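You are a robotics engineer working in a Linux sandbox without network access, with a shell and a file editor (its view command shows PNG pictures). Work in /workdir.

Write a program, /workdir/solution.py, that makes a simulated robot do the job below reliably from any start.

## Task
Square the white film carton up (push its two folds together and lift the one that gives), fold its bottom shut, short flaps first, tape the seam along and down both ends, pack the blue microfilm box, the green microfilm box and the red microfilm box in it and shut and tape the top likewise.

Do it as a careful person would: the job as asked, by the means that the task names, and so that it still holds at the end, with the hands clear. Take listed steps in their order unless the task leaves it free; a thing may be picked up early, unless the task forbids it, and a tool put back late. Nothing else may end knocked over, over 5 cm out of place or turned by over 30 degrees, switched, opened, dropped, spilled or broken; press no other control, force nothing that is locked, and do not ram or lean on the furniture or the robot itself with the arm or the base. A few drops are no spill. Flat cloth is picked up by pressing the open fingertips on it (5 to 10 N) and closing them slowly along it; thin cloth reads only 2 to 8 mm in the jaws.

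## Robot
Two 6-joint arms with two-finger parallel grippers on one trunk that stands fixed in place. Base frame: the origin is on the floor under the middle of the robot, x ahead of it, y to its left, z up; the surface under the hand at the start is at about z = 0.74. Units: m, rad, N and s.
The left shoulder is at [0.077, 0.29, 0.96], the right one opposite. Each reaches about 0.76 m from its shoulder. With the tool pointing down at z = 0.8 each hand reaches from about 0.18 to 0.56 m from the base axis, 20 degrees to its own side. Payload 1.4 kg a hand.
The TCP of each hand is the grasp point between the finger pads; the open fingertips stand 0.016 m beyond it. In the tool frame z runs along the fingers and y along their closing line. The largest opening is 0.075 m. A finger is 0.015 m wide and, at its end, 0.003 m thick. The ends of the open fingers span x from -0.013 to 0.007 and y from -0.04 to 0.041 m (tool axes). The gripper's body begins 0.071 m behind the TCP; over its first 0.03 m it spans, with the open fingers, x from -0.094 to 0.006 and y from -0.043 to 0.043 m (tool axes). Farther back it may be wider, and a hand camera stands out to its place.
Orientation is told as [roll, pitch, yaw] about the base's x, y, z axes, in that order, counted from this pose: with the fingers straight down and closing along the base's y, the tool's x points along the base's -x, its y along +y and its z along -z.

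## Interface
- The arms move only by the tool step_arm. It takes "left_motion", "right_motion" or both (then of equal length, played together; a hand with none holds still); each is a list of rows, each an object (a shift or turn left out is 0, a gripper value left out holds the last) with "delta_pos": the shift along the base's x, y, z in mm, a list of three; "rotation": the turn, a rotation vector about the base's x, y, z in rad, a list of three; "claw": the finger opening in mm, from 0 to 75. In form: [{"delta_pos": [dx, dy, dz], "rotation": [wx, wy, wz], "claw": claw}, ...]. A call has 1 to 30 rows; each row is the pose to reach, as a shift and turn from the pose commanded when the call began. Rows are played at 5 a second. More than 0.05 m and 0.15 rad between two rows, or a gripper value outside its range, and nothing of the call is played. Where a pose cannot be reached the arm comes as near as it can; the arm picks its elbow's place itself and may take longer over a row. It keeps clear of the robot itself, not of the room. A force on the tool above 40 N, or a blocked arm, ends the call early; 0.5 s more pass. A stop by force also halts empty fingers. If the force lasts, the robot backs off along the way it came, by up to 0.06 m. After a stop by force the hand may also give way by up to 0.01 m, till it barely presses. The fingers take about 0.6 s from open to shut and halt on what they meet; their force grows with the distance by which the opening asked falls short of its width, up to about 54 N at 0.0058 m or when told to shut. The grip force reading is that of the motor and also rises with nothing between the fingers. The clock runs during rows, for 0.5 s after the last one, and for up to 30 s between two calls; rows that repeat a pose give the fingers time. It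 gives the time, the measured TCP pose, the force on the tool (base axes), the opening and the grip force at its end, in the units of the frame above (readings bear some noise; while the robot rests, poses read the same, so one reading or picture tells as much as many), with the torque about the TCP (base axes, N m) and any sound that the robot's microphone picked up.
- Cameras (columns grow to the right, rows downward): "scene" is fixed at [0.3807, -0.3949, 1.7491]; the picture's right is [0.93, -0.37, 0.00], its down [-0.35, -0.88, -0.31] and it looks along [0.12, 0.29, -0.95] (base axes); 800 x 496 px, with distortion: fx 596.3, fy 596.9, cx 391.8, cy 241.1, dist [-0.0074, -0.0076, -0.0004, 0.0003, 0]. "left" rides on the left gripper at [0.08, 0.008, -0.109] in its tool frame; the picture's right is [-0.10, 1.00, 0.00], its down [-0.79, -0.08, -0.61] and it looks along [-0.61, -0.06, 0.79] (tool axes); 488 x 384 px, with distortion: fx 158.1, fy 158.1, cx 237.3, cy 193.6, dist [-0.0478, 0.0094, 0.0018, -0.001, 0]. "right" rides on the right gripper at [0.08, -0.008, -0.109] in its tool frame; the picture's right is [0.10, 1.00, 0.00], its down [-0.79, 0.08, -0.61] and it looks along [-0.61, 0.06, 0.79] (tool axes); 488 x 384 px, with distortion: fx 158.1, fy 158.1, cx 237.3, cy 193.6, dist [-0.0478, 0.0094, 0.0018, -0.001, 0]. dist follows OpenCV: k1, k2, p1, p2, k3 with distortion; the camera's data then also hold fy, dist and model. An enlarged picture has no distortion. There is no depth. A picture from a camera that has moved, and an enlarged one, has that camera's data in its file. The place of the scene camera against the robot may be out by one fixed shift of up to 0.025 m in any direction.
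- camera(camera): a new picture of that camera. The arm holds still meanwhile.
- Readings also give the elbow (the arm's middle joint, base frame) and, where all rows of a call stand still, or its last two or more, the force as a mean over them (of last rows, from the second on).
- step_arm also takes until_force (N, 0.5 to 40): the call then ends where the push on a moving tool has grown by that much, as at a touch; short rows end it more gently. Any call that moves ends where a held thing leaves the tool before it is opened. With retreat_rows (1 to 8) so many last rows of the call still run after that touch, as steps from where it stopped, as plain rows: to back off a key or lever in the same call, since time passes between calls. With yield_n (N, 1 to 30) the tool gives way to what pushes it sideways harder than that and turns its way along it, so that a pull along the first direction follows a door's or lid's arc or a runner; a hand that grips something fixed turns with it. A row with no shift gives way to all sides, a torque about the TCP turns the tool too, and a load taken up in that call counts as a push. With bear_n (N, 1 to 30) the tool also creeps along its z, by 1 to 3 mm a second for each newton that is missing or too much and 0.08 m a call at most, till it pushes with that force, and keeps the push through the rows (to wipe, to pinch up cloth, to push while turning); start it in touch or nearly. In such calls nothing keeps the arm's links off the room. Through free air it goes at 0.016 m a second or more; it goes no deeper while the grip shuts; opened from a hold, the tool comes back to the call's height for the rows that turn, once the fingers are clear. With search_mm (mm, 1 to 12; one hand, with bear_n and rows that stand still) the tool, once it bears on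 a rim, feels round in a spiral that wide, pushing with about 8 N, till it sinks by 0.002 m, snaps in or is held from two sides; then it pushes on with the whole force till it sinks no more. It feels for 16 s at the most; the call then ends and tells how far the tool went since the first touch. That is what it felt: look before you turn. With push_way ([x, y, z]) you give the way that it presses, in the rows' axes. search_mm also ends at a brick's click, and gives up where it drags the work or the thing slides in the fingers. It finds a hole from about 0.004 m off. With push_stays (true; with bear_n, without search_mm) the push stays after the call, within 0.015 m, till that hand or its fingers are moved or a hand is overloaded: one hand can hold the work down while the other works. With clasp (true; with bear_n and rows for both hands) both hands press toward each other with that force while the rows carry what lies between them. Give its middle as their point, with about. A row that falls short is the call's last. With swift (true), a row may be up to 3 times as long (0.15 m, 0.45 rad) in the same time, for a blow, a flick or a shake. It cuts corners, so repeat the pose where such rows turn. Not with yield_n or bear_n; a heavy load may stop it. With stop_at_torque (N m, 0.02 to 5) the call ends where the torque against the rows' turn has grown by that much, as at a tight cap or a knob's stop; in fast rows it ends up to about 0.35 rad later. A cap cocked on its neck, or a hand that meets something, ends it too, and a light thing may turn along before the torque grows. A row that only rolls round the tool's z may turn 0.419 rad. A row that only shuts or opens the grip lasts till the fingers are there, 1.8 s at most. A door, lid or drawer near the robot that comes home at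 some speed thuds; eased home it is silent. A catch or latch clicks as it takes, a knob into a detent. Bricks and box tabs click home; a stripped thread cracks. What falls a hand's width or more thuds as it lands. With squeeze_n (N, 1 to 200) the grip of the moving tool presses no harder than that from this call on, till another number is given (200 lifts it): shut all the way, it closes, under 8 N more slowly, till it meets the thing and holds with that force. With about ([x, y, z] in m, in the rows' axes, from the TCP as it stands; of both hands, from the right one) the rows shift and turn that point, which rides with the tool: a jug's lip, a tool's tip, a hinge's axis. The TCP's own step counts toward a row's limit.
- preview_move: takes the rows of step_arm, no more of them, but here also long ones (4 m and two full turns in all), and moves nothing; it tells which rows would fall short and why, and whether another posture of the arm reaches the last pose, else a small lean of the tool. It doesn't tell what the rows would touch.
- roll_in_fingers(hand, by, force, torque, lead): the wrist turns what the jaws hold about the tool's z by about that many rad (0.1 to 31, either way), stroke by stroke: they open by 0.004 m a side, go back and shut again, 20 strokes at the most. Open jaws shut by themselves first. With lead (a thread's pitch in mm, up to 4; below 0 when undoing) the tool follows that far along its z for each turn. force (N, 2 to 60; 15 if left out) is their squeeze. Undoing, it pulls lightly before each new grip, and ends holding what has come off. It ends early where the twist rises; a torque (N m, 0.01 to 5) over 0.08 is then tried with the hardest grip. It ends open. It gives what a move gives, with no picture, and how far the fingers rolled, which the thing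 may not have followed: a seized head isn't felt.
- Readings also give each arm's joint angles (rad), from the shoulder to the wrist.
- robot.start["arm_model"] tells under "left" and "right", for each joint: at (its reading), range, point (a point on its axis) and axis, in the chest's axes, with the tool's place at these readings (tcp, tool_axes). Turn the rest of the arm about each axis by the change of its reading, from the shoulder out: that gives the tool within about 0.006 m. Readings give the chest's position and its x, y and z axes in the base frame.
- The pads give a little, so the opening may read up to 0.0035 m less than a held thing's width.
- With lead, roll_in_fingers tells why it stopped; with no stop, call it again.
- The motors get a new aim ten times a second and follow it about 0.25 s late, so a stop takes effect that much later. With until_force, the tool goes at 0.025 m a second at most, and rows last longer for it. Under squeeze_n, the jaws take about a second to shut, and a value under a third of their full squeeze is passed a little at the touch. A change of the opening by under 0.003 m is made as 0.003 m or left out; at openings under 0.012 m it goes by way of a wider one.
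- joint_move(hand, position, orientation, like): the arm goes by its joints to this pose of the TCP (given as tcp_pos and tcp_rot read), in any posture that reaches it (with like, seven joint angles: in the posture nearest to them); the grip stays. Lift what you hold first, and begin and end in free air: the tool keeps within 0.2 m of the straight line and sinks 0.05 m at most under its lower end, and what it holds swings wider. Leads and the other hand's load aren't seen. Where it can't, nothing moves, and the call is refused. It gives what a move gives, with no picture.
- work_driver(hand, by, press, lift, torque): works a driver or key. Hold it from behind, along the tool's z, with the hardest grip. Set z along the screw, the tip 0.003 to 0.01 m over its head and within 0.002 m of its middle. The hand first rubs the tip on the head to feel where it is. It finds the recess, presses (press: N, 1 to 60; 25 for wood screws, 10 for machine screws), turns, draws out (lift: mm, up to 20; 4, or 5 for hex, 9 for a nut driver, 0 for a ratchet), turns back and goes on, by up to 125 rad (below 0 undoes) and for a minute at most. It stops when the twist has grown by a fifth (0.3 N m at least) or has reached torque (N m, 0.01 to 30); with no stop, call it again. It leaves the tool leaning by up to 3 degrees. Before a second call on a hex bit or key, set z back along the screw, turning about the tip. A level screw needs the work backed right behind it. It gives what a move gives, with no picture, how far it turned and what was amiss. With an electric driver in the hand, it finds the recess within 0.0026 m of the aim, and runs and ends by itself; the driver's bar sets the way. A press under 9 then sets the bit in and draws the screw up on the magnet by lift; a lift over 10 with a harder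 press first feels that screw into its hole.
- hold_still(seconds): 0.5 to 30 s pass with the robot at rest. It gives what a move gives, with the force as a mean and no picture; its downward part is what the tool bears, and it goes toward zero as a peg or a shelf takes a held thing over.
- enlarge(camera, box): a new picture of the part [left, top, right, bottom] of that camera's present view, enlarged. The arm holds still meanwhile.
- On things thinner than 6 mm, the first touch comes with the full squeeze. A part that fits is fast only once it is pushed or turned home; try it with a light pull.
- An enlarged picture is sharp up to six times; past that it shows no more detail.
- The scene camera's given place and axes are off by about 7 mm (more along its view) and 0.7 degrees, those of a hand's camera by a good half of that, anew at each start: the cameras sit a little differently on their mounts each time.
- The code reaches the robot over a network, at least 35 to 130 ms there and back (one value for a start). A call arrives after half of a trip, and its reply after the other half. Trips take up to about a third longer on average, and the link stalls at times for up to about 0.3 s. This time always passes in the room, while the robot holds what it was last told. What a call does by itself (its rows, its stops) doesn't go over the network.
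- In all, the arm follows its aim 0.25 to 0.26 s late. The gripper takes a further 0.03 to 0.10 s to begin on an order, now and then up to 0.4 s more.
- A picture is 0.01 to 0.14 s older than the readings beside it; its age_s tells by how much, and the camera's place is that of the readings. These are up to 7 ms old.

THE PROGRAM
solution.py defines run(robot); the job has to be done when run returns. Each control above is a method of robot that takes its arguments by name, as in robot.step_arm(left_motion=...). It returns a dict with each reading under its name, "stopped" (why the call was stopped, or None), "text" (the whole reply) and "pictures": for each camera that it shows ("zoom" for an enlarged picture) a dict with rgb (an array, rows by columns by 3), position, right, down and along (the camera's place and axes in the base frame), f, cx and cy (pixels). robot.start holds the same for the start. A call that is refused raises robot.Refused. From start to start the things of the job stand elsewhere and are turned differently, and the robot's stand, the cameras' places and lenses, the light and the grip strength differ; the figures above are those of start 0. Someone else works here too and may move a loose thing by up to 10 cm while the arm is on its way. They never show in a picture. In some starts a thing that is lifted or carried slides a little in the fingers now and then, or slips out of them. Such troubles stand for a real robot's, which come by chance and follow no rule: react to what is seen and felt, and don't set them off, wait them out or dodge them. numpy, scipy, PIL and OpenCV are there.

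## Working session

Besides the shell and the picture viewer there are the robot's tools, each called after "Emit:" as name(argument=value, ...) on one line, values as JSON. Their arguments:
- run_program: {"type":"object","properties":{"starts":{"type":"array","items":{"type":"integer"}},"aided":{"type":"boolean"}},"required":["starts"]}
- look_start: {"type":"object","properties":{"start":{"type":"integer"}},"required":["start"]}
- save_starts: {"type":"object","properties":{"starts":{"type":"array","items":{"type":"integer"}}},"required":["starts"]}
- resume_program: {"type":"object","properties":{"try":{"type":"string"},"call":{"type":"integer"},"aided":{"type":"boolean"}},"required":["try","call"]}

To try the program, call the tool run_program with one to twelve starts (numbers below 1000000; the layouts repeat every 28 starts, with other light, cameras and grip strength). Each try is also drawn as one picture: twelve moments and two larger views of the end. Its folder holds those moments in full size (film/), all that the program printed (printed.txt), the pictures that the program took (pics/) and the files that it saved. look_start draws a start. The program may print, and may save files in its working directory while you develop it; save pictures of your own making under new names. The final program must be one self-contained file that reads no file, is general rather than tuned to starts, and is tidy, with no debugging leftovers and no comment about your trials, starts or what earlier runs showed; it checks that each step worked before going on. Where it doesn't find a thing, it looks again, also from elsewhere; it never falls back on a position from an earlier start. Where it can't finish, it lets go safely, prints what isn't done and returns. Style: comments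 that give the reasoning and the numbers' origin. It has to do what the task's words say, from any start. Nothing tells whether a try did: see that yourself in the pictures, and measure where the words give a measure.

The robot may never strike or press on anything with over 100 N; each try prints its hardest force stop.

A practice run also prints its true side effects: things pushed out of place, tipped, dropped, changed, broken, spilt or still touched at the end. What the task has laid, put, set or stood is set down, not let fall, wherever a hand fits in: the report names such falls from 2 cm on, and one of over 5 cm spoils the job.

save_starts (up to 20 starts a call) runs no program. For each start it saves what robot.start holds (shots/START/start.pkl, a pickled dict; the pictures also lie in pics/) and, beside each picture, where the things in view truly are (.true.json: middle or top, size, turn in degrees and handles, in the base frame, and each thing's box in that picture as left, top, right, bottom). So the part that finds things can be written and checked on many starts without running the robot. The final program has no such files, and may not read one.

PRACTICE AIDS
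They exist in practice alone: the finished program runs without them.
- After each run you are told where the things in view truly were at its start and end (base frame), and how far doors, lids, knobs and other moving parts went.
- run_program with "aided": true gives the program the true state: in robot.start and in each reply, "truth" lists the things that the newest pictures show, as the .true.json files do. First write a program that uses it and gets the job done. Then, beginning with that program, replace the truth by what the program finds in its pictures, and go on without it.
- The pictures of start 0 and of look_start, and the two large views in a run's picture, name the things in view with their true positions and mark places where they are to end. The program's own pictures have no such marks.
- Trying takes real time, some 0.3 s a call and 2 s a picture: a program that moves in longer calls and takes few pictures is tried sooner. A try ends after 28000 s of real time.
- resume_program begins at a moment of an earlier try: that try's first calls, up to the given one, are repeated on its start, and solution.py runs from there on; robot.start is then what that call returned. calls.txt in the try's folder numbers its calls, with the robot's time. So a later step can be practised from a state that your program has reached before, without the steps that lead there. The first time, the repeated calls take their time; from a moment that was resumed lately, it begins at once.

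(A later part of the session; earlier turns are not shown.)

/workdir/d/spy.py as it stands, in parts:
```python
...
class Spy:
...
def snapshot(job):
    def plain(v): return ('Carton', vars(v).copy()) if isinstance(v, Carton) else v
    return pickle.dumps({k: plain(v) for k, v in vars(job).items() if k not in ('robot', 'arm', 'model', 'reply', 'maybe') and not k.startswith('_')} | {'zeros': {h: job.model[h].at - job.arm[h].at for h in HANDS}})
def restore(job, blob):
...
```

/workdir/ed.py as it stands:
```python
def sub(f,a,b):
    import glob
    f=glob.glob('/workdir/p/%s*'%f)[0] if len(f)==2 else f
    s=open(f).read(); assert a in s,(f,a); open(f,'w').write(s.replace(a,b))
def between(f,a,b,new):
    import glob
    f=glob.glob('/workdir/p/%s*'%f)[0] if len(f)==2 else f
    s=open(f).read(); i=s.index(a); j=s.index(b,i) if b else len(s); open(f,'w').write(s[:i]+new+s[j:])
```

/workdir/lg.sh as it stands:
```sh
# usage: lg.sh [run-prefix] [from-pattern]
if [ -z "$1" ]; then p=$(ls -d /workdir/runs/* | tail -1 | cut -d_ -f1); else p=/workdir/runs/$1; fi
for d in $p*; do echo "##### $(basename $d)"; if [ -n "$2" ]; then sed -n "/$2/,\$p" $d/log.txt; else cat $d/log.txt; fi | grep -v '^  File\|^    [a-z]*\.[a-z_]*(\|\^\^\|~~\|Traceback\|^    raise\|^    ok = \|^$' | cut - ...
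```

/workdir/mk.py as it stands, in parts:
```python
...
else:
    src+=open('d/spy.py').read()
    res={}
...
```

Emit:
run_program(starts=[108,117,118,119,120,121,122,123], aided=true)

```text
start 108: the program crashed; ended at 332 s after 157 calls; force stops 0; side effects: none; picture: runs/095_start108/film.png
truly, at the start (base frame, m): white film carton middle [0.408, -0.156, 0.742], turned -94.0 degrees; blue microfilm box middle [0.303, 0.185, 0.789], turned 11.0 degrees; white film carton inside top [0.356, -0.152, 0.828], turned -94.0 degrees; green microfilm box middle [0.463, 0.15, 0.789], turned -100.0 degrees; red microfilm box middle [0.475, 0.054, 0.789], turned 5.0 degrees; white film carton left bottom flap middle [0.314, -0.113, 0.749], turned to 0.0 degrees (shut 90.0, open 0.0); white film carton front bottom flap middle [0.307, -0.148, 0.742], turned to 0.0 degrees (shut 90.0, open 0.0); white film carton left wall middle [0.411, -0.121, 0.749], turned to 2.0 degrees (shut 90.0, open 0.0); white film carton back bottom flap middle [0.294, -0.317, 0.752], turned to 0.0 degrees (shut 90.0, open 0.0); white film carton left top flap middle [0.508, -0.128, 0.749], turned to 0.0 degrees (shut 90.0, open 0.0); white film carton back wall middle [0.395, -0.325, 0.752], turned to 178.0 degrees (shut 90.0, open 0.0); white film carton front top flap middle [0.509, -0.164, 0.742], turned to 0.0 degrees (shut 90.0, open 0.0); white film carton back top flap middle [0.496, -0.333, 0.752], turned to 0.0 degrees (shut 90.0, open 0.0)
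truly, at the end (base frame, m): white film carton middle [0.454, -0.176, 0.742], turned -89.0 degrees; blue microfilm box middle [0.297, 0.338, 0.789], turned 87.0 degrees; green microfilm box middle [0.382, 0.335, 0.789], turned -93.0 degrees; red microfilm box middle [0.466, 0.33, 0.789], turned 87.0 degrees; white film carton right wall middle [0.456, -0.296, 0.829], turned to 91.3 degrees (shut 90.0, open 0.0); white film carton right bottom flap middle [0.358, -0.297, 0.829], turned to -0.0 degrees (shut 90.0, open 0.0); white film carton right top flap middle [0.553, -0.294, 0.829], turned to -0.0 degrees (shut 90.0, open 0.0); white film carton back wall middle [0.454, -0.172, 0.915], turned to 88.7 degrees (shut 90.0, open 0.0); white film carton back bottom flap middle [0.353, -0.173, 0.915], turned to 0.0 degrees (shut 90.0, open 0.0); white film carton back top flap middle [0.555, -0.17, 0.915], turned to 0.0 degrees (shut 90.0, open 0.0); white film carton front bottom flap middle [0.353, -0.177, 0.742], turned to -0.0 degrees (shut 90.0, open 0.0); red tape gun middle [0.332, -0.682, 0.769], turned 28.0 degrees; white film carton left wall middle [0.452, -0.052, 0.829], turned to 91.3 degrees (shut 90.0, open 0.0); white film carton left bottom flap middle [0.355, -0.054, 0.829], turned to 0.3 degrees (shut 90.0, open 0.0); white film carton left top flap middle [0.55, -0.05, 0.829], turned to 0.0 degrees (shut 90.0, open 0.0)
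truly, parts that move: white film carton left bottom flap turns from 90 (shut) to 0 (open) degrees: 0 at the start, 0 to 0.4 on the way, 0.3 at the end; white film carton front bottom flap turns from 90 (shut) to 0 (open) degrees: 0 at the start, 0 to 0.2 on the way, -0 at the end; white film carton left wall turns from 90 (shut) to 0 (open) degrees: 2 at the start, 2 to 134.1 on the way, 91.3 at the end; white film carton back bottom flap turns from 90 (shut) to 0 (open) degrees: 0 at the start, 0 to 0 on the way, 0 at the end; white film carton left top flap turns from 90 (shut) to 0 (open) degrees: 0 at the start, 0 to 0 on the way, 0 at the end; white film carton back wall turns from 90 (shut) to 0 (open) degrees: 178 at the start, 45.9 to 178 on the way, 88.7 at the end; white film carton front top flap turns from 90 (shut) to 0 (open) degrees: 0 at the start, 0 to 0.1 on the way, 0 at the end; white film carton back top flap turns from 90 (shut) to 0 (open) degrees: 0 at the start, 0 to 0 on the way, 0 at the end
Trouble with squaring the carton: Can't pickle <class '<run_path>.Carton'>: import of module '<run_path>' failed.
FAIL 3 squaring the carton _pickle.PicklingError: Can't pickle <class '<run_path>.Carton'>: import of module '<run_path>' failed
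Traceback (most recent call last):
  File "solution.py", line 2194, in run
    for c in ('scene', 'left', 'right'): robot.camera(camera=c)
                                         ~~~~~~~~~~~~^^^^^^^^^^
  File "solution.py", line 2136, in f
    r = getattr(s.r, name)(**kw); s.note(name, kw, r); return r
                                  ~~~~~~^^^^^^^^^^^^^
  File "solution.py", line 2125, in note
    b = s.job.snapshot() if s.job is not None and name in ('camera', 'enlarge') else None
        ~~~~~~~~~~~~~~^^
  File "solution.py", line 2140, in snapshot
    return pickle.dumps({k: plain(v) for k, v in vars(job).items() if k not in ('robot', 'arm', 'model', 'reply') and not k.startswith('_')} | {'zeros': {h: job.model[h].at - job.arm[h].at for h in HANDS}})
           ~~~~~~~~~~~~^^^^^^^^^^^^^^^^^^^^^^^^^^^^^^^^^^^^^^^^^^^^^^^^^^^^^^^^^^^^^^^^^^^^^^^^^^^^^^^^^^^^^^^^^^^^^^^^^^^^^^^^^^^^^^^^^^^^^^^^^^^^^^^^^^^^^^^^^^^^^^^^^^^^^^^^^^^^^^^^^^^^^^^^^^^^^^^^^^^^^^^
_pickle.PicklingError: Can't pickle <class '<run_path>.Carton'>: import of module '<run_path>' failed

start 117: the program crashed; ended at 329 s after 156 calls; force stops 0; side effects: none; picture: runs/095_start117/film.png
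truly, at the start (base frame, m): blue microfilm box middle [0.3, 0.109, 0.789], turned 36.0 degrees; white film carton inside top [0.338, -0.065, 0.828], turned -90.0 degrees; green microfilm box middle [0.403, 0.159, 0.789], turned -84.0 degrees; red microfilm box middle [0.572, 0.194, 0.789], turned 3.0 degrees; white film carton left bottom flap middle [0.293, -0.03, 0.749], turned to 0.0 degrees (shut 90.0, open 0.0); white film carton front bottom flap middle [0.289, -0.065, 0.742], turned to 0.0 degrees (shut 90.0, open 0.0); white film carton back bottom flap middle [0.289, -0.235, 0.752], turned to 0.0 degrees (shut 90.0, open 0.0); white film carton left wall middle [0.39, -0.03, 0.749], turned to 2.0 degrees (shut 90.0, open 0.0); white film carton back wall middle [0.39, -0.235, 0.752], turned to 178.0 degrees (shut 90.0, open 0.0); white film carton left top flap middle [0.487, -0.03, 0.749], turned to 0.0 degrees (shut 90.0, open 0.0); white film carton front top flap middle [0.491, -0.065, 0.742], turned to 0.0 degrees (shut 90.0, open 0.0); white film carton back top flap middle [0.491, -0.235, 0.752], turned to 0.0 degrees (shut 90.0, open 0.0)
truly, at the end (base frame, m): white film carton middle [0.472, -0.163, 0.742], turned -91.0 degrees; blue microfilm box middle [0.453, 0.356, 0.789], turned 89.0 degrees; green microfilm box middle [0.368, 0.355, 0.789], turned -89.0 degrees; red microfilm box middle [0.285, 0.351, 0.789], turned 90.0 degrees; white film carton right wall middle [0.469, -0.284, 0.829], turned to 91.0 degrees (shut 90.0, open 0.0); white film carton right bottom flap middle [0.372, -0.281, 0.829], turned to 0.0 degrees (shut 90.0, open 0.0); white film carton right top flap middle [0.567, -0.286, 0.829], turned to 0.0 degrees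 (shut 90.0, open 0.0); white film carton back wall middle [0.472, -0.16, 0.915], turned to 89.0 degrees (shut 90.0, open 0.0); white film carton back bottom flap middle [0.371, -0.158, 0.915], turned to 0.0 degrees (shut 90.0, open 0.0); white film carton back top flap middle [0.573, -0.162, 0.915], turned to 0.0 degrees (shut 90.0, open 0.0); white film carton front bottom flap middle [0.371, -0.161, 0.742], turned to -0.0 degrees (shut 90.0, open 0.0); white film carton front top flap middle [0.573, -0.166, 0.742], turned to 0.0 degrees (shut 90.0, open 0.0); red tape gun middle [0.373, -0.667, 0.769], turned 30.0 degrees; white film carton left wall middle [0.475, -0.04, 0.829], turned to 91.0 degrees (shut 90.0, open 0.0); white film carton left bottom flap middle [0.378, -0.038, 0.829], turned to 0.1 degrees (shut 90.0, open 0.0); white film carton left top flap middle [0.572, -0.042, 0.829], turned to -0.0 degrees (shut 90.0, open 0.0)
truly, parts that move: white film carton left bottom flap turns from 90 (shut) to 0 (open) degrees: 0 at the start, 0 to 0.4 on the way, 0.1 at the end; white film carton front bottom flap turns from 90 (shut) to 0 (open) degrees: 0 at the start, 0 to 0.6 on the way, -0 at the end; white film carton back bottom flap turns from 90 (shut) to 0 (open) degrees: 0 at the start, 0 to 0 on the way, 0 at the end; white film carton left wall turns from 90 (shut) to 0 (open) degrees: 2 at the start, 2 to 133.9 on the way, 91 at the end; white film carton back wall turns from 90 (shut) to 0 (open) degrees: 178 at the start, 46.1 to 178 on the way, 89 at the end; white film carton left top flap turns from 90 (shut) to 0 (open) degrees: 0 at the start, 0 to 0 on the way, -0 at the end; white film carton front top flap turns from 90 (shut) to 0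 (open) degrees: 0 at the start, 0 to 0 on the way, 0 at the end; white film carton back top flap turns from 90 (shut) to 0 (open) degrees: 0 at the start, 0 to 0 on the way, 0 at the end
Trouble with squaring the carton: Can't pickle <class '<run_path>.Carton'>: import of module '<run_path>' failed.
FAIL 3 squaring the carton _pickle.PicklingError: Can't pickle <class '<run_path>.Carton'>: import of module '<run_path>' failed
Traceback (most recent call last):
  File "solution.py", line 2194, in run
    for c in ('scene', 'left', 'right'): robot.camera(camera=c)
                                         ~~~~~~~~~~~~^^^^^^^^^^
  File "solution.py", line 2136, in f
    r = getattr(s.r, name)(**kw); s.note(name, kw, r); return r
                                  ~~~~~~^^^^^^^^^^^^^
  File "solution.py", line 2125, in note
    b = s.job.snapshot() if s.job is not None and name in ('camera', 'enlarge') else None
        ~~~~~~~~~~~~~~^^
  File "solution.py", line 2140, in snapshot
    return pickle.dumps({k: plain(v) for k, v in vars(job).items() if k not in ('robot', 'arm', 'model', 'reply') and not k.startswith('_')} | {'zeros': {h: job.model[h].at - job.arm[h].at for h in HANDS}})
           ~~~~~~~~~~~~^^^^^^^^^^^^^^^^^^^^^^^^^^^^^^^^^^^^^^^^^^^^^^^^^^^^^^^^^^^^^^^^^^^^^^^^^^^^^^^^^^^^^^^^^^^^^^^^^^^^^^^^^^^^^^^^^^^^^^^^^^^^^^^^^^^^^^^^^^^^^^^^^^^^^^^^^^^^^^^^^^^^^^^^^^^^^^^^^^^^^^^
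_pickle.PicklingError: Can't pickle <class '<run_path>.Carton'>: import of module '<run_path>' failed

start 118: the program crashed; ended at 484 s after 222 calls; force stops 0; side effects: none; picture: runs/095_start118/film.png
truly, at the start (base frame, m): blue microfilm box middle [0.371, 0.161, 0.789], turned 64.0 degrees; white film carton inside top [0.438, -0.115, 0.828], turned -90.0 degrees; green microfilm box middle [0.546, 0.168, 0.789], turned 91.0 degrees; red microfilm box middle [0.665, 0.073, 0.789], turned 20.0 degrees; white film carton left bottom flap middle [0.393, -0.08, 0.749], turned to 0.0 degrees (shut 90.0, open 0.0); white film carton front bottom flap middle [0.389, -0.115, 0.742], turned to 0.0 degrees (shut 90.0, open 0.0); white film carton left wall middle [0.49, -0.08, 0.749], turned to 2.0 degrees (shut 90.0, open 0.0); white film carton back bottom flap middle [0.389, -0.285, 0.752], turned to 0.0 degrees (shut 90.0, open 0.0); white film carton back wall middle [0.49, -0.285, 0.752], turned to 178.0 degrees (shut 90.0, open 0.0); white film carton left top flap middle [0.587, -0.08, 0.749], turned to 0.0 degrees (shut 90.0, open 0.0); white film carton front top flap middle [0.591, -0.115, 0.742], turned to 0.0 degrees (shut 90.0, open 0.0)
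truly, at the end (base frame, m): blue microfilm box middle [0.414, 0.354, 0.789], turned 90.0 degrees; green microfilm box middle [0.33, 0.354, 0.789], turned 91.0 degrees; red microfilm box middle [0.52, 0.407, 0.789], turned 90.0 degrees; white film carton right wall middle [0.462, -0.276, 0.829], turned to 92.0 degrees (shut 90.0, open 0.0); white film carton right bottom flap middle [0.365, -0.274, 0.829], turned to 0.0 degrees (shut 90.0, open 0.0); white film carton right top flap middle [0.559, -0.278, 0.829], turned to -0.0 degrees (shut 90.0, open 0.0); white film carton back wall middle [0.464, -0.151, 0.915], turned to 88.0 degrees (shut 90.0, open 0.0); white film carton back bottom flap middle [0.363, -0.149, 0.915], turned to 0.0 degrees (shut 90.0, open 0.0); white film carton back top flap middle [0.566, -0.153, 0.915], turned to 0.0 degrees (shut 90.0, open 0.0); white film carton front bottom flap middle [0.363, -0.155, 0.742], turned to -0.0 degrees (shut 90.0, open 0.0); white film carton front top flap middle [0.565, -0.159, 0.742], turned to 0.0 degrees (shut 90.0, open 0.0); red tape gun middle [0.362, -0.67, 0.769], turned 30.0 degrees; white film carton left wall middle [0.466, -0.032, 0.829], turned to 92.0 degrees (shut 90.0, open 0.0); white film carton left bottom flap middle [0.369, -0.03, 0.829], turned to 0.1 degrees (shut 90.0, open 0.0); white film carton left top flap middle [0.564, -0.034, 0.829], turned to 0.0 degrees (shut 90.0, open 0.0)
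truly, parts that move: white film carton left bottom flap turns from 90 (shut) to 0 (open) degrees: 0 at the start, 0 to 0.4 on the way, 0.1 at the end; white film carton front bottom flap turns from 90 (shut) to 0 (open) degrees: 0 at the start, 0 to 1 on the way, -0 at the end; white film carton left wall turns from 90 (shut) to 0 (open) degrees: 2 at the start, 2 to 134.5 on the way, 92 at the end; white film carton back bottom flap turns from 90 (shut) to 0 (open) degrees: 0 at the start, 0 to 0 on the way, 0 at the end; white film carton back wall turns from 90 (shut) to 0 (open) degrees: 178 at the start, 45.5 to 178 on the way, 88 at the end; white film carton left top flap turns from 90 (shut) to 0 (open) degrees: 0 at the start, 0 to 0 on the way, 0 at the end; white film carton front top flap turns from 90 (shut) to 0 (open) degrees: 0 at the start, 0 to 0 on the way, 0 at the end; white film carton back top flap turns from 90 (shut) to 0 (open) degrees: 0 at the start, 0 to 0 on the way, 0 at the end
Trouble with moving the boxes aside: the red box could not be gripped.
Trouble with moving the boxes aside: the red box could not be gripped.
Trouble with moving the boxes aside: the table is not in view.
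Trouble with squaring the carton: Can't pickle <class '<run_path>.Carton'>: import of module '<run_path>' failed.
FAIL 3 squaring the carton _pickle.PicklingError: Can't pickle <class '<run_path>.Carton'>: import of module '<run_path>' failed
Traceback (most recent call last):
  File "solution.py", line 2194, in run
    for c in ('scene', 'left', 'right'): robot.camera(camera=c)
                                         ~~~~~~~~~~~~^^^^^^^^^^
  File "solution.py", line 2136, in f
    r = getattr(s.r, name)(**kw); s.note(name, kw, r); return r
                                  ~~~~~~^^^^^^^^^^^^^
  File "solution.py", line 2125, in note
    b = s.job.snapshot() if s.job is not None and name in ('camera', 'enlarge') else None
        ~~~~~~~~~~~~~~^^
  File "solution.py", line 2140, in snapshot
    return pickle.dumps({k: plain(v) for k, v in vars(job).items() if k not in ('robot', 'arm', 'model', 'reply') and not k.startswith('_')} | {'zeros': {h: job.model[h].at - job.arm[h].at for h in HANDS}})
           ~~~~~~~~~~~~^^^^^^^^^^^^^^^^^^^^^^^^^^^^^^^^^^^^^^^^^^^^^^^^^^^^^^^^^^^^^^^^^^^^^^^^^^^^^^^^^^^^^^^^^^^^^^^^^^^^^^^^^^^^^^^^^^^^^^^^^^^^^^^^^^^^^^^^^^^^^^^^^^^^^^^^^^^^^^^^^^^^^^^^^^^^^^^^^^^^^^^
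_pickle.PicklingError: Can't pickle <class '<run_path>.Carton'>: import of module '<run_path>' failed

start 119: the program crashed; ended at 333 s after 154 calls; force stops 0; side effects: none; picture: runs/095_start119/film.png
truly, at the start (base frame, m): white film carton middle [0.368, -0.149, 0.742], turned -72.0 degrees; blue microfilm box middle [0.428, 0.119, 0.789], turned 46.0 degrees; white film carton inside top [0.318, -0.164, 0.828], turned -72.0 degrees; green microfilm box middle [0.315, 0.25, 0.789], turned 165.0 degrees; red microfilm box middle [0.444, 0.231, 0.789], turned 8.0 degrees; white film carton left bottom flap middle [0.264, -0.145, 0.749], turned to 0.0 degrees (shut 90.0, open 0.0); white film carton left wall middle [0.357, -0.115, 0.749], turned to 2.0 degrees (shut 90.0, open 0.0); white film carton front bottom flap middle [0.271, -0.179, 0.742], turned to 0.0 degrees (shut 90.0, open 0.0); white film carton left top flap middle [0.45, -0.086, 0.749], turned to 0.0 degrees (shut 90.0, open 0.0); white film carton front top flap middle [0.464, -0.118, 0.742], turned to 0.0 degrees (shut 90.0, open 0.0); white film carton back bottom flap middle [0.322, -0.341, 0.752], turned to 0.0 degrees (shut 90.0, open 0.0); white film carton back wall middle [0.419, -0.311, 0.752], turned to 178.0 degrees (shut 90.0, open 0.0); white film carton back top flap middle [0.516, -0.28, 0.752], turned to 0.0 degrees (shut 90.0, open 0.0)
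truly, at the end (base frame, m): white film carton middle [0.464, -0.152, 0.742], turned -90.0 degrees; blue microfilm box middle [0.442, 0.359, 0.789], turned -89.0 degrees; green microfilm box middle [0.271, 0.353, 0.789], turned -89.0 degrees; red microfilm box middle [0.356, 0.355, 0.789], turned 91.0 degrees; white film carton right wall middle [0.465, -0.273, 0.829], turned to 90.7 degrees (shut 90.0, open 0.0); white film carton right bottom flap middle [0.367, -0.273, 0.829], turned to -0.0 degrees (shut 90.0, open 0.0); white film carton right top flap middle [0.562, -0.273, 0.829], turned to -0.0 degrees (shut 90.0, open 0.0); white film carton back wall middle [0.464, -0.15, 0.915], turned to 89.3 degrees (shut 90.0, open 0.0); white film carton back bottom flap middle [0.363, -0.15, 0.915], turned to 0.0 degrees (shut 90.0, open 0.0); white film carton back top flap middle [0.566, -0.15, 0.915], turned to 0.0 degrees (shut 90.0, open 0.0); white film carton front bottom flap middle [0.363, -0.152, 0.742], turned to -0.0 degrees (shut 90.0, open 0.0); red tape gun middle [0.374, -0.662, 0.769], turned 30.0 degrees; white film carton left wall middle [0.464, -0.029, 0.829], turned to 90.7 degrees (shut 90.0, open 0.0); white film carton left bottom flap middle [0.367, -0.03, 0.829], turned to 0.3 degrees (shut 90.0, open 0.0); white film carton left top flap middle [0.562, -0.029, 0.829], turned to -0.0 degrees (shut 90.0, open 0.0); leaflet middle [0.764, -0.112, 0.873], turned -99.0 degrees
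truly, parts that move: white film carton left bottom flap turns from 90 (shut) to 0 (open) degrees: 0 at the start, 0 to 0.4 on the way, 0.3 at the end; white film carton left wall turns from 90 (shut) to 0 (open) degrees: 2 at the start, 2 to 133.8 on the way, 90.7 at the end; white film carton front bottom flap turns from 90 (shut) to 0 (open) degrees: 0 at the start, 0 to 0.5 on the way, -0 at the end; white film carton left top flap turns from 90 (shut) to 0 (open) degrees: 0 at the start, 0 to 0 on the way, -0 at the end; white film carton front top flap turns from 90 (shut) to 0 (open) degrees: 0 at the start, 0 to 0 on the way, 0 at the end; white film carton back bottom flap turns from 90 (shut) to 0 (open) degrees: 0 at the start, 0 to 0 on the way, 0 at the end; white film carton back wall turns from 90 (shut) to 0 (open) degrees: 178 at the start, 46.2 to 178 on the way, 89.3 at the end; white film carton back top flap turns from 90 (shut) to 0 (open) degrees: 0 at the start, 0 to 0 on the way, 0 at the end
Trouble with squaring the carton: Can't pickle <class '<run_path>.Carton'>: import of module '<run_path>' failed.
FAIL 3 squaring the carton _pickle.PicklingError: Can't pickle <class '<run_path>.Carton'>: import of module '<run_path>' failed
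Traceback (most recent call last):
  File "solution.py", line 2194, in run
    for c in ('scene', 'left', 'right'): robot.camera(camera=c)
                                         ~~~~~~~~~~~~^^^^^^^^^^
  File "solution.py", line 2136, in f
    r = getattr(s.r, name)(**kw); s.note(name, kw, r); return r
                                  ~~~~~~^^^^^^^^^^^^^
  File "solution.py", line 2125, in note
    b = s.job.snapshot() if s.job is not None and name in ('camera', 'enlarge') else None
        ~~~~~~~~~~~~~~^^
  File "solution.py", line 2140, in snapshot
    return pickle.dumps({k: plain(v) for k, v in vars(job).items() if k not in ('robot', 'arm', 'model', 'reply') and not k.startswith('_')} | {'zeros': {h: job.model[h].at - job.arm[h].at for h in HANDS}})
           ~~~~~~~~~~~~^^^^^^^^^^^^^^^^^^^^^^^^^^^^^^^^^^^^^^^^^^^^^^^^^^^^^^^^^^^^^^^^^^^^^^^^^^^^^^^^^^^^^^^^^^^^^^^^^^^^^^^^^^^^^^^^^^^^^^^^^^^^^^^^^^^^^^^^^^^^^^^^^^^^^^^^^^^^^^^^^^^^^^^^^^^^^^^^^^^^^^^
_pickle.PicklingError: Can't pickle <class '<run_path>.Carton'>: import of module '<run_path>' failed

start 120: the program crashed; ended at 330 s after 155 calls; force stops 0; side effects: none; picture: runs/095_start120/film.png
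truly, at the start (base frame, m): white film carton middle [0.41, -0.139, 0.742], turned -84.0 degrees; blue microfilm box middle [0.284, 0.138, 0.789], turned 122.0 degrees; white film carton inside top [0.358, -0.144, 0.828], turned -84.0 degrees; green microfilm box middle [0.419, 0.062, 0.789], turned -99.0 degrees; red microfilm box middle [0.533, 0.108, 0.789], turned 148.0 degrees; white film carton left bottom flap middle [0.309, -0.114, 0.749], turned to 0.0 degrees (shut 90.0, open 0.0); white film carton front bottom flap middle [0.309, -0.149, 0.742], turned to 0.0 degrees (shut 90.0, open 0.0); white film carton left wall middle [0.406, -0.104, 0.749], turned to 2.0 degrees (shut 90.0, open 0.0); white film carton back bottom flap middle [0.327, -0.318, 0.752], turned to 0.0 degrees (shut 90.0, open 0.0); white film carton back wall middle [0.428, -0.307, 0.752], turned to 178.0 degrees (shut 90.0, open 0.0); white film carton left top flap middle [0.503, -0.093, 0.749], turned to 0.0 degrees (shut 90.0, open 0.0); white film carton front top flap middle [0.511, -0.128, 0.742], turned to 0.0 degrees (shut 90.0, open 0.0); white film carton back top flap middle [0.529, -0.297, 0.752], turned to 0.0 degrees (shut 90.0, open 0.0)
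truly, at the end (base frame, m): white film carton middle [0.463, -0.153, 0.742], turned -91.0 degrees; blue microfilm box middle [0.277, 0.335, 0.789], turned -90.0 degrees; green microfilm box middle [0.445, 0.339, 0.789], turned -90.0 degrees; red microfilm box middle [0.362, 0.336, 0.789], turned 90.0 degrees; white film carton right wall middle [0.461, -0.275, 0.829], turned to 89.9 degrees (shut 90.0, open 0.0); white film carton right bottom flap middle [0.364, -0.273, 0.829], turned to 0.0 degrees (shut 90.0, open 0.0); white film carton right top flap middle [0.559, -0.276, 0.828], turned to -0.0 degrees (shut 90.0, open 0.0); white film carton back wall middle [0.463, -0.153, 0.915], turned to 90.1 degrees (shut 90.0, open 0.0); white film carton back bottom flap middle [0.362, -0.151, 0.915], turned to 0.0 degrees (shut 90.0, open 0.0); white film carton back top flap middle [0.565, -0.154, 0.915], turned to 0.0 degrees (shut 90.0, open 0.0); white film carton front bottom flap middle [0.362, -0.151, 0.742], turned to -0.0 degrees (shut 90.0, open 0.0); red tape gun middle [0.374, -0.665, 0.769], turned 30.0 degrees; white film carton left wall middle [0.466, -0.031, 0.829], turned to 89.9 degrees (shut 90.0, open 0.0); white film carton left bottom flap middle [0.368, -0.029, 0.829], turned to 0.1 degrees (shut 90.0, open 0.0); white film carton left top flap middle [0.563, -0.033, 0.829], turned to 0.0 degrees (shut 90.0, open 0.0); leaflet middle [0.799, -0.13, 0.873], turned -90.0 degrees
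truly, parts that move: white film carton left bottom flap turns from 90 (shut) to 0 (open) degrees: 0 at the start, 0 to 0.4 on the way, 0.1 at the end; white film carton front bottom flap turns from 90 (shut) to 0 (open) degrees: 0 at the start, 0 to 0.7 on the way, -0 at the end; white film carton left wall turns from 90 (shut) to 0 (open) degrees: 2 at the start, 2 to 133.5 on the way, 89.9 at the end; white film carton back bottom flap turns from 90 (shut) to 0 (open) degrees: 0 at the start, 0 to 0 on the way, 0 at the end; white film carton back wall turns from 90 (shut) to 0 (open) degrees: 178 at the start, 46.5 to 178 on the way, 90.1 at the end; white film carton left top flap turns from 90 (shut) to 0 (open) degrees: 0 at the start, 0 to 0 on the way, 0 at the end; white film carton front top flap turns from 90 (shut) to 0 (open) degrees: 0 at the start, 0 to 0 on the way, 0 at the end; white film carton back top flap turns from 90 (shut) to 0 (open) degrees: 0 at the start, 0 to 0 on the way, 0 at the end
Trouble with squaring the carton: Can't pickle <class '<run_path>.Carton'>: import of module '<run_path>' failed.
FAIL 3 squaring the carton _pickle.PicklingError: Can't pickle <class '<run_path>.Carton'>: import of module '<run_path>' failed
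Traceback (most recent call last):
  File "solution.py", line 2194, in run
    for c in ('scene', 'left', 'right'): robot.camera(camera=c)
                                         ~~~~~~~~~~~~^^^^^^^^^^
  File "solution.py", line 2136, in f
    r = getattr(s.r, name)(**kw); s.note(name, kw, r); return r
                                  ~~~~~~^^^^^^^^^^^^^
  File "solution.py", line 2125, in note
    b = s.job.snapshot() if s.job is not None and name in ('camera', 'enlarge') else None
        ~~~~~~~~~~~~~~^^
  File "solution.py", line 2140, in snapshot
    return pickle.dumps({k: plain(v) for k, v in vars(job).items() if k not in ('robot', 'arm', 'model', 'reply') and not k.startswith('_')} | {'zeros': {h: job.model[h].at - job.arm[h].at for h in HANDS}})
           ~~~~~~~~~~~~^^^^^^^^^^^^^^^^^^^^^^^^^^^^^^^^^^^^^^^^^^^^^^^^^^^^^^^^^^^^^^^^^^^^^^^^^^^^^^^^^^^^^^^^^^^^^^^^^^^^^^^^^^^^^^^^^^^^^^^^^^^^^^^^^^^^^^^^^^^^^^^^^^^^^^^^^^^^^^^^^^^^^^^^^^^^^^^^^^^^^^^
_pickle.PicklingError: Can't pickle <class '<run_path>.Carton'>: import of module '<run_path>' failed

start 121: the program crashed; ended at 330 s after 156 calls; force stops 0; side effects: none; picture: runs/095_start121/film.png
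truly, at the start (base frame, m): blue microfilm box middle [0.477, 0.188, 0.789], turned 98.0 degrees; white film carton inside top [0.46, -0.11, 0.828], turned -86.0 degrees; green microfilm box middle [0.592, 0.159, 0.789], turned 83.0 degrees; red microfilm box middle [0.464, 0.091, 0.789], turned -6.0 degrees; white film carton left bottom flap middle [0.412, -0.078, 0.749], turned to 0.0 degrees (shut 90.0, open 0.0); white film carton front bottom flap middle [0.411, -0.114, 0.742], turned to 0.0 degrees (shut 90.0, open 0.0); white film carton back bottom flap middle [0.424, -0.283, 0.752], turned to 0.0 degrees (shut 90.0, open 0.0); white film carton left wall middle [0.509, -0.071, 0.749], turned to 2.0 degrees (shut 90.0, open 0.0); white film carton right bottom flap middle [0.43, -0.318, 0.745], turned to -0.0 degrees (shut 90.0, open 0.0); white film carton back wall middle [0.525, -0.275, 0.752], turned to 178.0 degrees (shut 90.0, open 0.0); white film carton right wall middle [0.527, -0.31, 0.745], turned to 2.0 degrees (shut 90.0, open 0.0); white film carton left top flap middle [0.606, -0.063, 0.749], turned to 0.0 degrees (shut 90.0, open 0.0)
truly, at the end (base frame, m): white film carton middle [0.512, -0.162, 0.742], turned -90.0 degrees; blue microfilm box middle [0.373, 0.351, 0.789], turned 90.0 degrees; green microfilm box middle [0.454, 0.351, 0.789], turned 90.0 degrees; red microfilm box middle [0.543, 0.352, 0.789], turned -90.0 degrees; red tape gun middle [0.409, -0.67, 0.769], turned 29.0 degrees; white film carton right bottom flap middle [0.415, -0.283, 0.829], turned to -0.0 degrees (shut 90.0, open 0.0)
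truly, parts that move: white film carton left bottom flap turns from 90 (shut) to 0 (open) degrees: 0 at the start, 0 to 0.4 on the way, 0.2 at the end; white film carton front bottom flap turns from 90 (shut) to 0 (open) degrees: 0 at the start, 0 to 0.3 on the way, -0 at the end; white film carton back bottom flap turns from 90 (shut) to 0 (open) degrees: 0 at the start, 0 to 0 on the way, 0 at the end; white film carton left wall turns from 90 (shut) to 0 (open) degrees: 2 at the start, 2 to 134 on the way, 91 at the end; white film carton right bottom flap turns from 90 (shut) to 0 (open) degrees: -0 at the start, -0 to -0 on the way, -0 at the end; white film carton back wall turns from 90 (shut) to 0 (open) degrees: 178 at the start, 46 to 178 on the way, 89 at the end; white film carton right wall turns from 90 (shut) to 0 (open) degrees: 2 at the start, 2 to 2 on the way, 2 at the end; white film carton left top flap turns from 90 (shut) to 0 (open) degrees: 0 at the start, 0 to 0 on the way, -0 at the end
Trouble with squaring the carton: Can't pickle <class '<run_path>.Carton'>: import of module '<run_path>' failed.
FAIL 3 squaring the carton _pickle.PicklingError: Can't pickle <class '<run_path>.Carton'>: import of module '<run_path>' failed
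Traceback (most recent call last):
  File "solution.py", line 2194, in run
    for c in ('scene', 'left', 'right'): robot.camera(camera=c)
                                         ~~~~~~~~~~~~^^^^^^^^^^
  File "solution.py", line 2136, in f
    r = getattr(s.r, name)(**kw); s.note(name, kw, r); return r
                                  ~~~~~~^^^^^^^^^^^^^
  File "solution.py", line 2125, in note
    b = s.job.snapshot() if s.job is not None and name in ('camera', 'enlarge') else None
        ~~~~~~~~~~~~~~^^
  File "solution.py", line 2140, in snapshot
    return pickle.dumps({k: plain(v) for k, v in vars(job).items() if k not in ('robot', 'arm', 'model', 'reply') and not k.startswith('_')} | {'zeros': {h: job.model[h].at - job.arm[h].at for h in HANDS}})
           ~~~~~~~~~~~~^^^^^^^^^^^^^^^^^^^^^^^^^^^^^^^^^^^^^^^^^^^^^^^^^^^^^^^^^^^^^^^^^^^^^^^^^^^^^^^^^^^^^^^^^^^^^^^^^^^^^^^^^^^^^^^^^^^^^^^^^^^^^^^^^^^^^^^^^^^^^^^^^^^^^^^^^^^^^^^^^^^^^^^^^^^^^^^^^^^^^^^
_pickle.PicklingError: Can't pickle <class '<run_path>.Carton'>: import of module '<run_path>' failed

start 122: the program ran to its end; ended at 171 s after 103 calls; force stops 0; side effects: none; picture: runs/095_start122/film.png
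truly, at the start (base frame, m): blue microfilm box middle [0.377, 0.208, 0.789], turned -123.0 degrees; white film carton inside top [0.414, -0.177, 0.828], turned -88.0 degrees; green microfilm box middle [0.453, 0.039, 0.789], turned 7.0 degrees; red microfilm box middle [0.596, 0.201, 0.789], turned 44.0 degrees; white film carton left bottom flap middle [0.367, -0.144, 0.749], turned to 0.0 degrees (shut 90.0, open 0.0); white film carton front bottom flap middle [0.365, -0.179, 0.742], turned to 0.0 degrees (shut 90.0, open 0.0); white film carton left wall middle [0.465, -0.14, 0.749], turned to 2.0 degrees (shut 90.0, open 0.0); white film carton back bottom flap middle [0.371, -0.349, 0.752], turned to 0.0 degrees (shut 90.0, open 0.0); white film carton back wall middle [0.473, -0.345, 0.752], turned to 178.0 degrees (shut 90.0, open 0.0); white film carton left top flap middle [0.562, -0.136, 0.749], turned to 0.0 degrees (shut 90.0, open 0.0); white film carton front top flap middle [0.567, -0.171, 0.742], turned to 0.0 degrees (shut 90.0, open 0.0); white film carton back top flap middle [0.574, -0.341, 0.752], turned to 0.0 degrees (shut 90.0, open 0.0)
truly, at the end (base frame, m): white film carton middle [0.466, -0.175, 0.742], turned -88.0 degrees; blue microfilm box middle [0.377, 0.208, 0.789], turned -123.0 degrees; white film carton inside top [0.414, -0.177, 0.828], turned -88.0 degrees; green microfilm box middle [0.453, 0.039, 0.789], turned 7.0 degrees; red microfilm box middle [0.596, 0.201, 0.789], turned 44.0 degrees; white film carton back bottom flap middle [0.371, -0.349, 0.752], turned to 0.0 degrees (shut 90.0, open 0.0); white film carton back wall middle [0.473, -0.345, 0.752], turned to 178.0 degrees (shut 90.0, open 0.0); white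 film carton front bottom flap middle [0.365, -0.179, 0.742], turned to 0.0 degrees (shut 90.0, open 0.0); red tape gun middle [0.55, -0.587, 0.769], turned 37.0 degrees; white film carton left bottom flap middle [0.367, -0.144, 0.749], turned to 0.0 degrees (shut 90.0, open 0.0); white film carton back top flap middle [0.574, -0.341, 0.752], turned to 0.0 degrees (shut 90.0, open 0.0)
truly, parts that move: white film carton left bottom flap turns from 90 (shut) to 0 (open) degrees: 0 at the start, 0 to 0 on the way, 0 at the end; white film carton front bottom flap turns from 90 (shut) to 0 (open) degrees: 0 at the start, 0 to 0 on the way, 0 at the end; white film carton left wall turns from 90 (shut) to 0 (open) degrees: 2 at the start, 2 to 2 on the way, 2 at the end; white film carton back bottom flap turns from 90 (shut) to 0 (open) degrees: 0 at the start, 0 to 0 on the way, 0 at the end; white film carton back wall turns from 90 (shut) to 0 (open) degrees: 178 at the start, 178 to 178 on the way, 178 at the end; white film carton left top flap turns from 90 (shut) to 0 (open) degrees: 0 at the start, 0 to 0 on the way, 0 at the end; white film carton front top flap turns from 90 (shut) to 0 (open) degrees: 0 at the start, 0 to 0 on the way, 0 at the end; white film carton back top flap turns from 90 (shut) to 0 (open) degrees: 0 at the start, 0 to 0 on the way, 0 at the end
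Trouble with moving the tape gun aside: no grip reaches the tape gun.
Trouble with moving the tape gun aside: no grip reaches the tape gun.
Trouble with moving the tape gun aside: no grip reaches the tape gun.
Trouble with moving the tape gun aside: no grip reaches the tape gun.

start 123: the program ran to its end; ended at 158 s after 100 calls; force stops 0; side effects: none; picture: runs/095_start123/film.png
truly, at the start (base frame, m): blue microfilm box middle [0.456, 0.03, 0.789], turned 70.0 degrees; white film carton inside top [0.472, -0.204, 0.828], turned -94.0 degrees; green microfilm box middle [0.337, 0.16, 0.789], turned 85.0 degrees; red microfilm box middle [0.553, 0.153, 0.789], turned 163.0 degrees; white film carton left bottom flap middle [0.43, -0.165, 0.749], turned to 0.0 degrees (shut 90.0, open 0.0); white film carton front bottom flap middle [0.423, -0.2, 0.742], turned to 0.0 degrees (shut 90.0, open 0.0); white film carton back bottom flap middle [0.41, -0.369, 0.752], turned to 0.0 degrees (shut 90.0, open 0.0); white film carton left wall middle [0.527, -0.172, 0.749], turned to 2.0 degrees (shut 90.0, open 0.0); white film carton back wall middle [0.511, -0.377, 0.752], turned to 178.0 degrees (shut 90.0, open 0.0); white film carton left top flap middle [0.624, -0.18, 0.749], turned to 0.0 degrees (shut 90.0, open 0.0); white film carton front top flap middle [0.625, -0.215, 0.742], turned to 0.0 degrees (shut 90.0, open 0.0)
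truly, at the end (base frame, m): blue microfilm box middle [0.456, 0.03, 0.789], turned 70.0 degrees; white film carton inside top [0.472, -0.204, 0.828], turned -94.0 degrees; green microfilm box middle [0.337, 0.16, 0.789], turned 85.0 degrees; red microfilm box middle [0.553, 0.153, 0.789], turned 163.0 degrees; white film carton back bottom flap middle [0.41, -0.369, 0.752], turned to 0.0 degrees (shut 90.0, open 0.0); white film carton back wall middle [0.511, -0.377, 0.752], turned to 178.0 degrees (shut 90.0, open 0.0); red tape gun middle [0.518, -0.627, 0.769], turned 35.0 degrees; white film carton front bottom flap middle [0.423, -0.2, 0.742], turned to 0.0 degrees (shut 90.0, open 0.0)
truly, parts that move: white film carton left bottom flap turns from 90 (shut) to 0 (open) degrees: 0 at the start, 0 to 0 on the way, 0 at the end; white film carton front bottom flap turns from 90 (shut) to 0 (open) degrees: 0 at the start, 0 to 0 on the way, 0 at the end; white film carton back bottom flap turns from 90 (shut) to 0 (open) degrees: 0 at the start, 0 to 0 on the way, 0 at the end; white film carton left wall turns from 90 (shut) to 0 (open) degrees: 2 at the start, 2 to 2 on the way, 2 at the end; white film carton back wall turns from 90 (shut) to 0 (open) degrees: 178 at the start, 178 to 178 on the way, 178 at the end; white film carton left top flap turns from 90 (shut) to 0 (open) degrees: 0 at the start, 0 to 0 on the way, 0 at the end; white film carton front top flap turns from 90 (shut) to 0 (open) degrees: 0 at the start, 0 to 0 on the way, 0 at the end; white film carton back top flap turns from 90 (shut) to 0 (open) degrees: 0 at the start, 0 to 0 on the way, 0 at the end
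Trouble with moving the tape gun aside: no grip reaches the tape gun.
Trouble with moving the tape gun aside: no grip reaches the tape gun.
Trouble with moving the tape gun aside: no grip reaches the tape gun.
Trouble with moving the tape gun aside: no grip reaches the tape gun.
```

```bash
cd /workdir && python3 - <<'E'
from ed import *
sub('d/spy.py',"    def plain(v): return ('Carton', vars(v).copy()) if isinstance(v, Carton) else v\n","    def plain(v): return ('Carton', vars(v).copy()) if isinstance(v, Carton) else v\n")
sub('d/spy.py',"if k not in ('robot', 'arm', 'model', 'reply')","if k not in ('robot', 'arm', 'model', 'reply', 'maybe')")
E
sh lg.sh 095_start122 | head -24 | cut -c1-170; sh lg.sh 095_start123 | head -14| cut -c1-170;  sh lg.sh 095_start118 "== 2" | head -60 | cut -c1-170
```

```text
##### 095_start122
== 0 finding the things t=0 cpu=1
    carton [ 0.49  -0.169  0.036] 2.0 False 0.99 0.0
    check 0.0 0.0 0
    eye [-12.  -3.   0.] [-0.3  1.2 -0.7] rim 1.07 2029
     left [ 0.8  0.2  0.4  0.3  0.  -0.3] [ 2. -0. -3.] tips [1.3, 0.8, 1.5, 1.8, 1.0, 0.9, 1.7, 1.5]
     right [-0.3  0.3 -0.6  3.7  1.5  3.1] [-6.  9.  2.] tips [2.6, 1.5, 1.8, 2.0, 0.8, 2.0, 0.3]
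    carton [ 0.454 -0.181  0.026] 2.0 False 0.99 0.0
      side 1.0 [0.77 0.67] [ 0.534 -0.586  0.685]
      side -1.0 [0.   0.77] [ 0.458 -0.655 -2.356]
    C [0.466, -0.175, 0.742] yaw -88.0 tilt 0 | b [0.377, 0.208, 0.789] -123 | g [0.453, 0.039, 0.789] 7 | r [0.596, 0.201, 0.789] 44 | G [0.55, -0.587, 0.769] 37
== 1 moving the tape gun aside t=134 cpu=18
    TROUBLE moving the tape gun aside no grip reaches the tape gun
    carton [ 0.453 -0.182  0.021] 2.0 False 0.91 0.0
    TROUBLE moving the tape gun aside no grip reaches the tape gun
    carton [ 0.454 -0.182  0.021] 2.0 False 0.92 0.0
    TROUBLE moving the tape gun aside no grip reaches the tape gun
    carton [ 0.454 -0.182  0.021] 2.0 False 0.92 0.0
    TROUBLE moving the tape gun aside no grip reaches the tape gun
    C [0.466, -0.175, 0.742] yaw -88.0 tilt 0 | b [0.377, 0.208, 0.789] -123 | g [0.453, 0.039, 0.789] 7 | r [0.596, 0.201, 0.789] 44 | G [0.55, -0.587, 0.769] 37
##### 095_start123
== 0 finding the things t=0 cpu=1
    carton [ 0.538 -0.201 -0.062] 2.0 False 0.99 0.0
    check 0.0 0.0 0
    eye [ 5.  5. -4.] [-0.2  0.7  0.6] rim 1.76 1774
     left [-1.6  1.  -1.   3.   0.3 -1.9] [-5.  0.  7.] tips [1.6, 2.5, 5.0, 3.0, 2.7, 0.6, 0.8, 1.7]
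     right [ 0.7 -0.3  0.  -1.3 -1.5  1.6] [ 3.  3. -5.] tips [1.1, 1.7, 1.3, 1.3, 1.8, 2.4, 2.4, 3.2]
    carton [ 0.527 -0.198 -0.05 ] 2.0 False 0.99 0.0
      side 1.0 [0.9  0.85] [ 0.535 -0.613  0.665]
      side -1.0 [0.01 0.8 ] [ 0.399 -0.726 -2.429]
    C [0.524, -0.208, 0.742] yaw -94.0 tilt 0 | b [0.456, 0.03, 0.789] 70 | g [0.337, 0.16, 0.789] 85 | r [0.553, 0.153, 0.789] 163 | G [0.518, -0.627, 0.769] 35
== 1 moving the tape gun aside t=120 cpu=18
    TROUBLE moving the tape gun aside no grip reaches the tape gun
    carton [ 0.528 -0.198 -0.06 ] 2.0 False 0.92 0.0
##### 095_start118
== 2 moving the boxes aside t=162 cpu=20
    take green [0.551 0.162 1.578] [0.548 0.166 1.597]
    width 0.0393
    set green [0.333 0.35  1.571] [0.331 0.351 1.584]
    take blue [0.376 0.156 1.141] [0.376 0.157 1.137]
    width 0.0395
    set blue [0.418 0.35  1.571] [0.419 0.352 1.581]
    take red [0.67  0.067 0.371] False
    take red [ 0.668  0.066 -2.795] False
    take red [ 0.671  0.066 -2.805] False
    take red [0.671 0.067 0.344] False
    take red [0.67  0.067 0.371] False
    take red [ 0.668  0.066 -2.795] False
    TROUBLE moving the boxes aside the red box could not be gripped
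    carton [ 0.493 -0.121 -0.007] 2.0 False 0.9 0.0
    take red [0.668 0.066 0.344] False
    take red [0.669 0.067 0.354] False
    take red [0.67  0.067 0.364] False
    take red [0.67  0.066 0.374] False
    take red [0.668 0.066 0.344] False
    take red [0.67  0.066 0.371] False
    TROUBLE moving the boxes aside the red box could not be gripped
    carton [ 0.493 -0.121 -0.007] 2.0 False 0.9 0.0
    take red [0.667 0.065 0.344] [0.666 0.077 0.454]
    width 0.0395
    TROUBLE moving the boxes aside the table is not in view
    carton [ 0.493 -0.121 -0.007] 2.0 False 0.9 0.0
    C [0.49, -0.115, 0.742] yaw -90.0 tilt 0 | b [0.414, 0.354, 0.789] 90 | g [0.33, 0.354, 0.789] 91 | r [0.52, 0.407, 0.789] 90 | G [0.362, -0.67, 0.769] 30
== 3 squaring the carton t=388 cpu=36
    carton [ 0.493 -0.121 -0.007] 2.0 False 0.9 0.0
    check 0.004 0.0 129
    carton [ 0.45  -0.161 -0.02 ] 2.0 False 0.69 0.0
    check 0.0 0.0 0
    levels 0.01269962524325885 0.0032378573805700306
    step()
    view = self.find_carton()
    view = self.view()
    picture = self.robot.camera(camera=camera)["pictures"][camera]
    r = getattr(s.r, name)(**kw); s.note(name, kw, r); return r
    b = s.job.snapshot() if s.job is not None and name in ('camera', 'enlarge') else None
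    return pickle.dumps({k: plain(v) for k, v in vars(job).items() if k not in ('robot', 'arm', 'model', 'reply') and not k.startswith('_')} | {'zeros': {h: job.model[h].
_pickle.PicklingError: Can't pickle <class '<run_path>.Carton'>: import of module '<run_path>' failed
    TROUBLE squaring the carton Can't pickle <class '<run_path>.Carton'>: import of module '<run_path>' failed
    step()
    view = self.find_carton()
    view = self.view()
    picture = self.robot.camera(camera=camera)["pictures"][camera]
    r = getattr(s.r, name)(**kw); s.note(name, kw, r); return r
    b = s.job.snapshot() if s.job is not None and name in ('camera', 'enlarge') else None
    return pickle.dumps({k: plain(v) for k, v in vars(job).items() if k not in ('robot', 'arm', 'model', 'reply') and not k.startswith('_')} | {'zeros': {h: job.model[h].
_pickle.PicklingError: Can't pickle <class '<run_path>.Carton'>: import of module '<run_path>' failed
During handling of the above exception, another exception occurred:
    picture = self.robot.camera(camera=camera)["pictures"][camera]
    r = getattr(s.r, name)(**kw); s.note(name, kw, r); return r
    b = s.job.snapshot() if s.job is not None and name in ('camera', 'enlarge') else None
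    return pickle.dumps({k: plain(v) for k, v in vars(job).items() if k not in ('robot', 'arm', 'model', 'reply') and not k.startswith('_')} | {'zeros': {h: job.model[h].
_pickle.PicklingError: Can't pickle <class '<run_path>.Carton'>: import of module '<run_path>' failed
    C [0.49, -0.115, 0.742] yaw -90.0 tilt 0 lew=92 | b [0.414, 0.354, 0.789] 90 | g [0.33, 0.354, 0.789] 91 | r [0.52, 0.407, 0.789] 90 | G [0.362, -0.67, 0.769] 30
```

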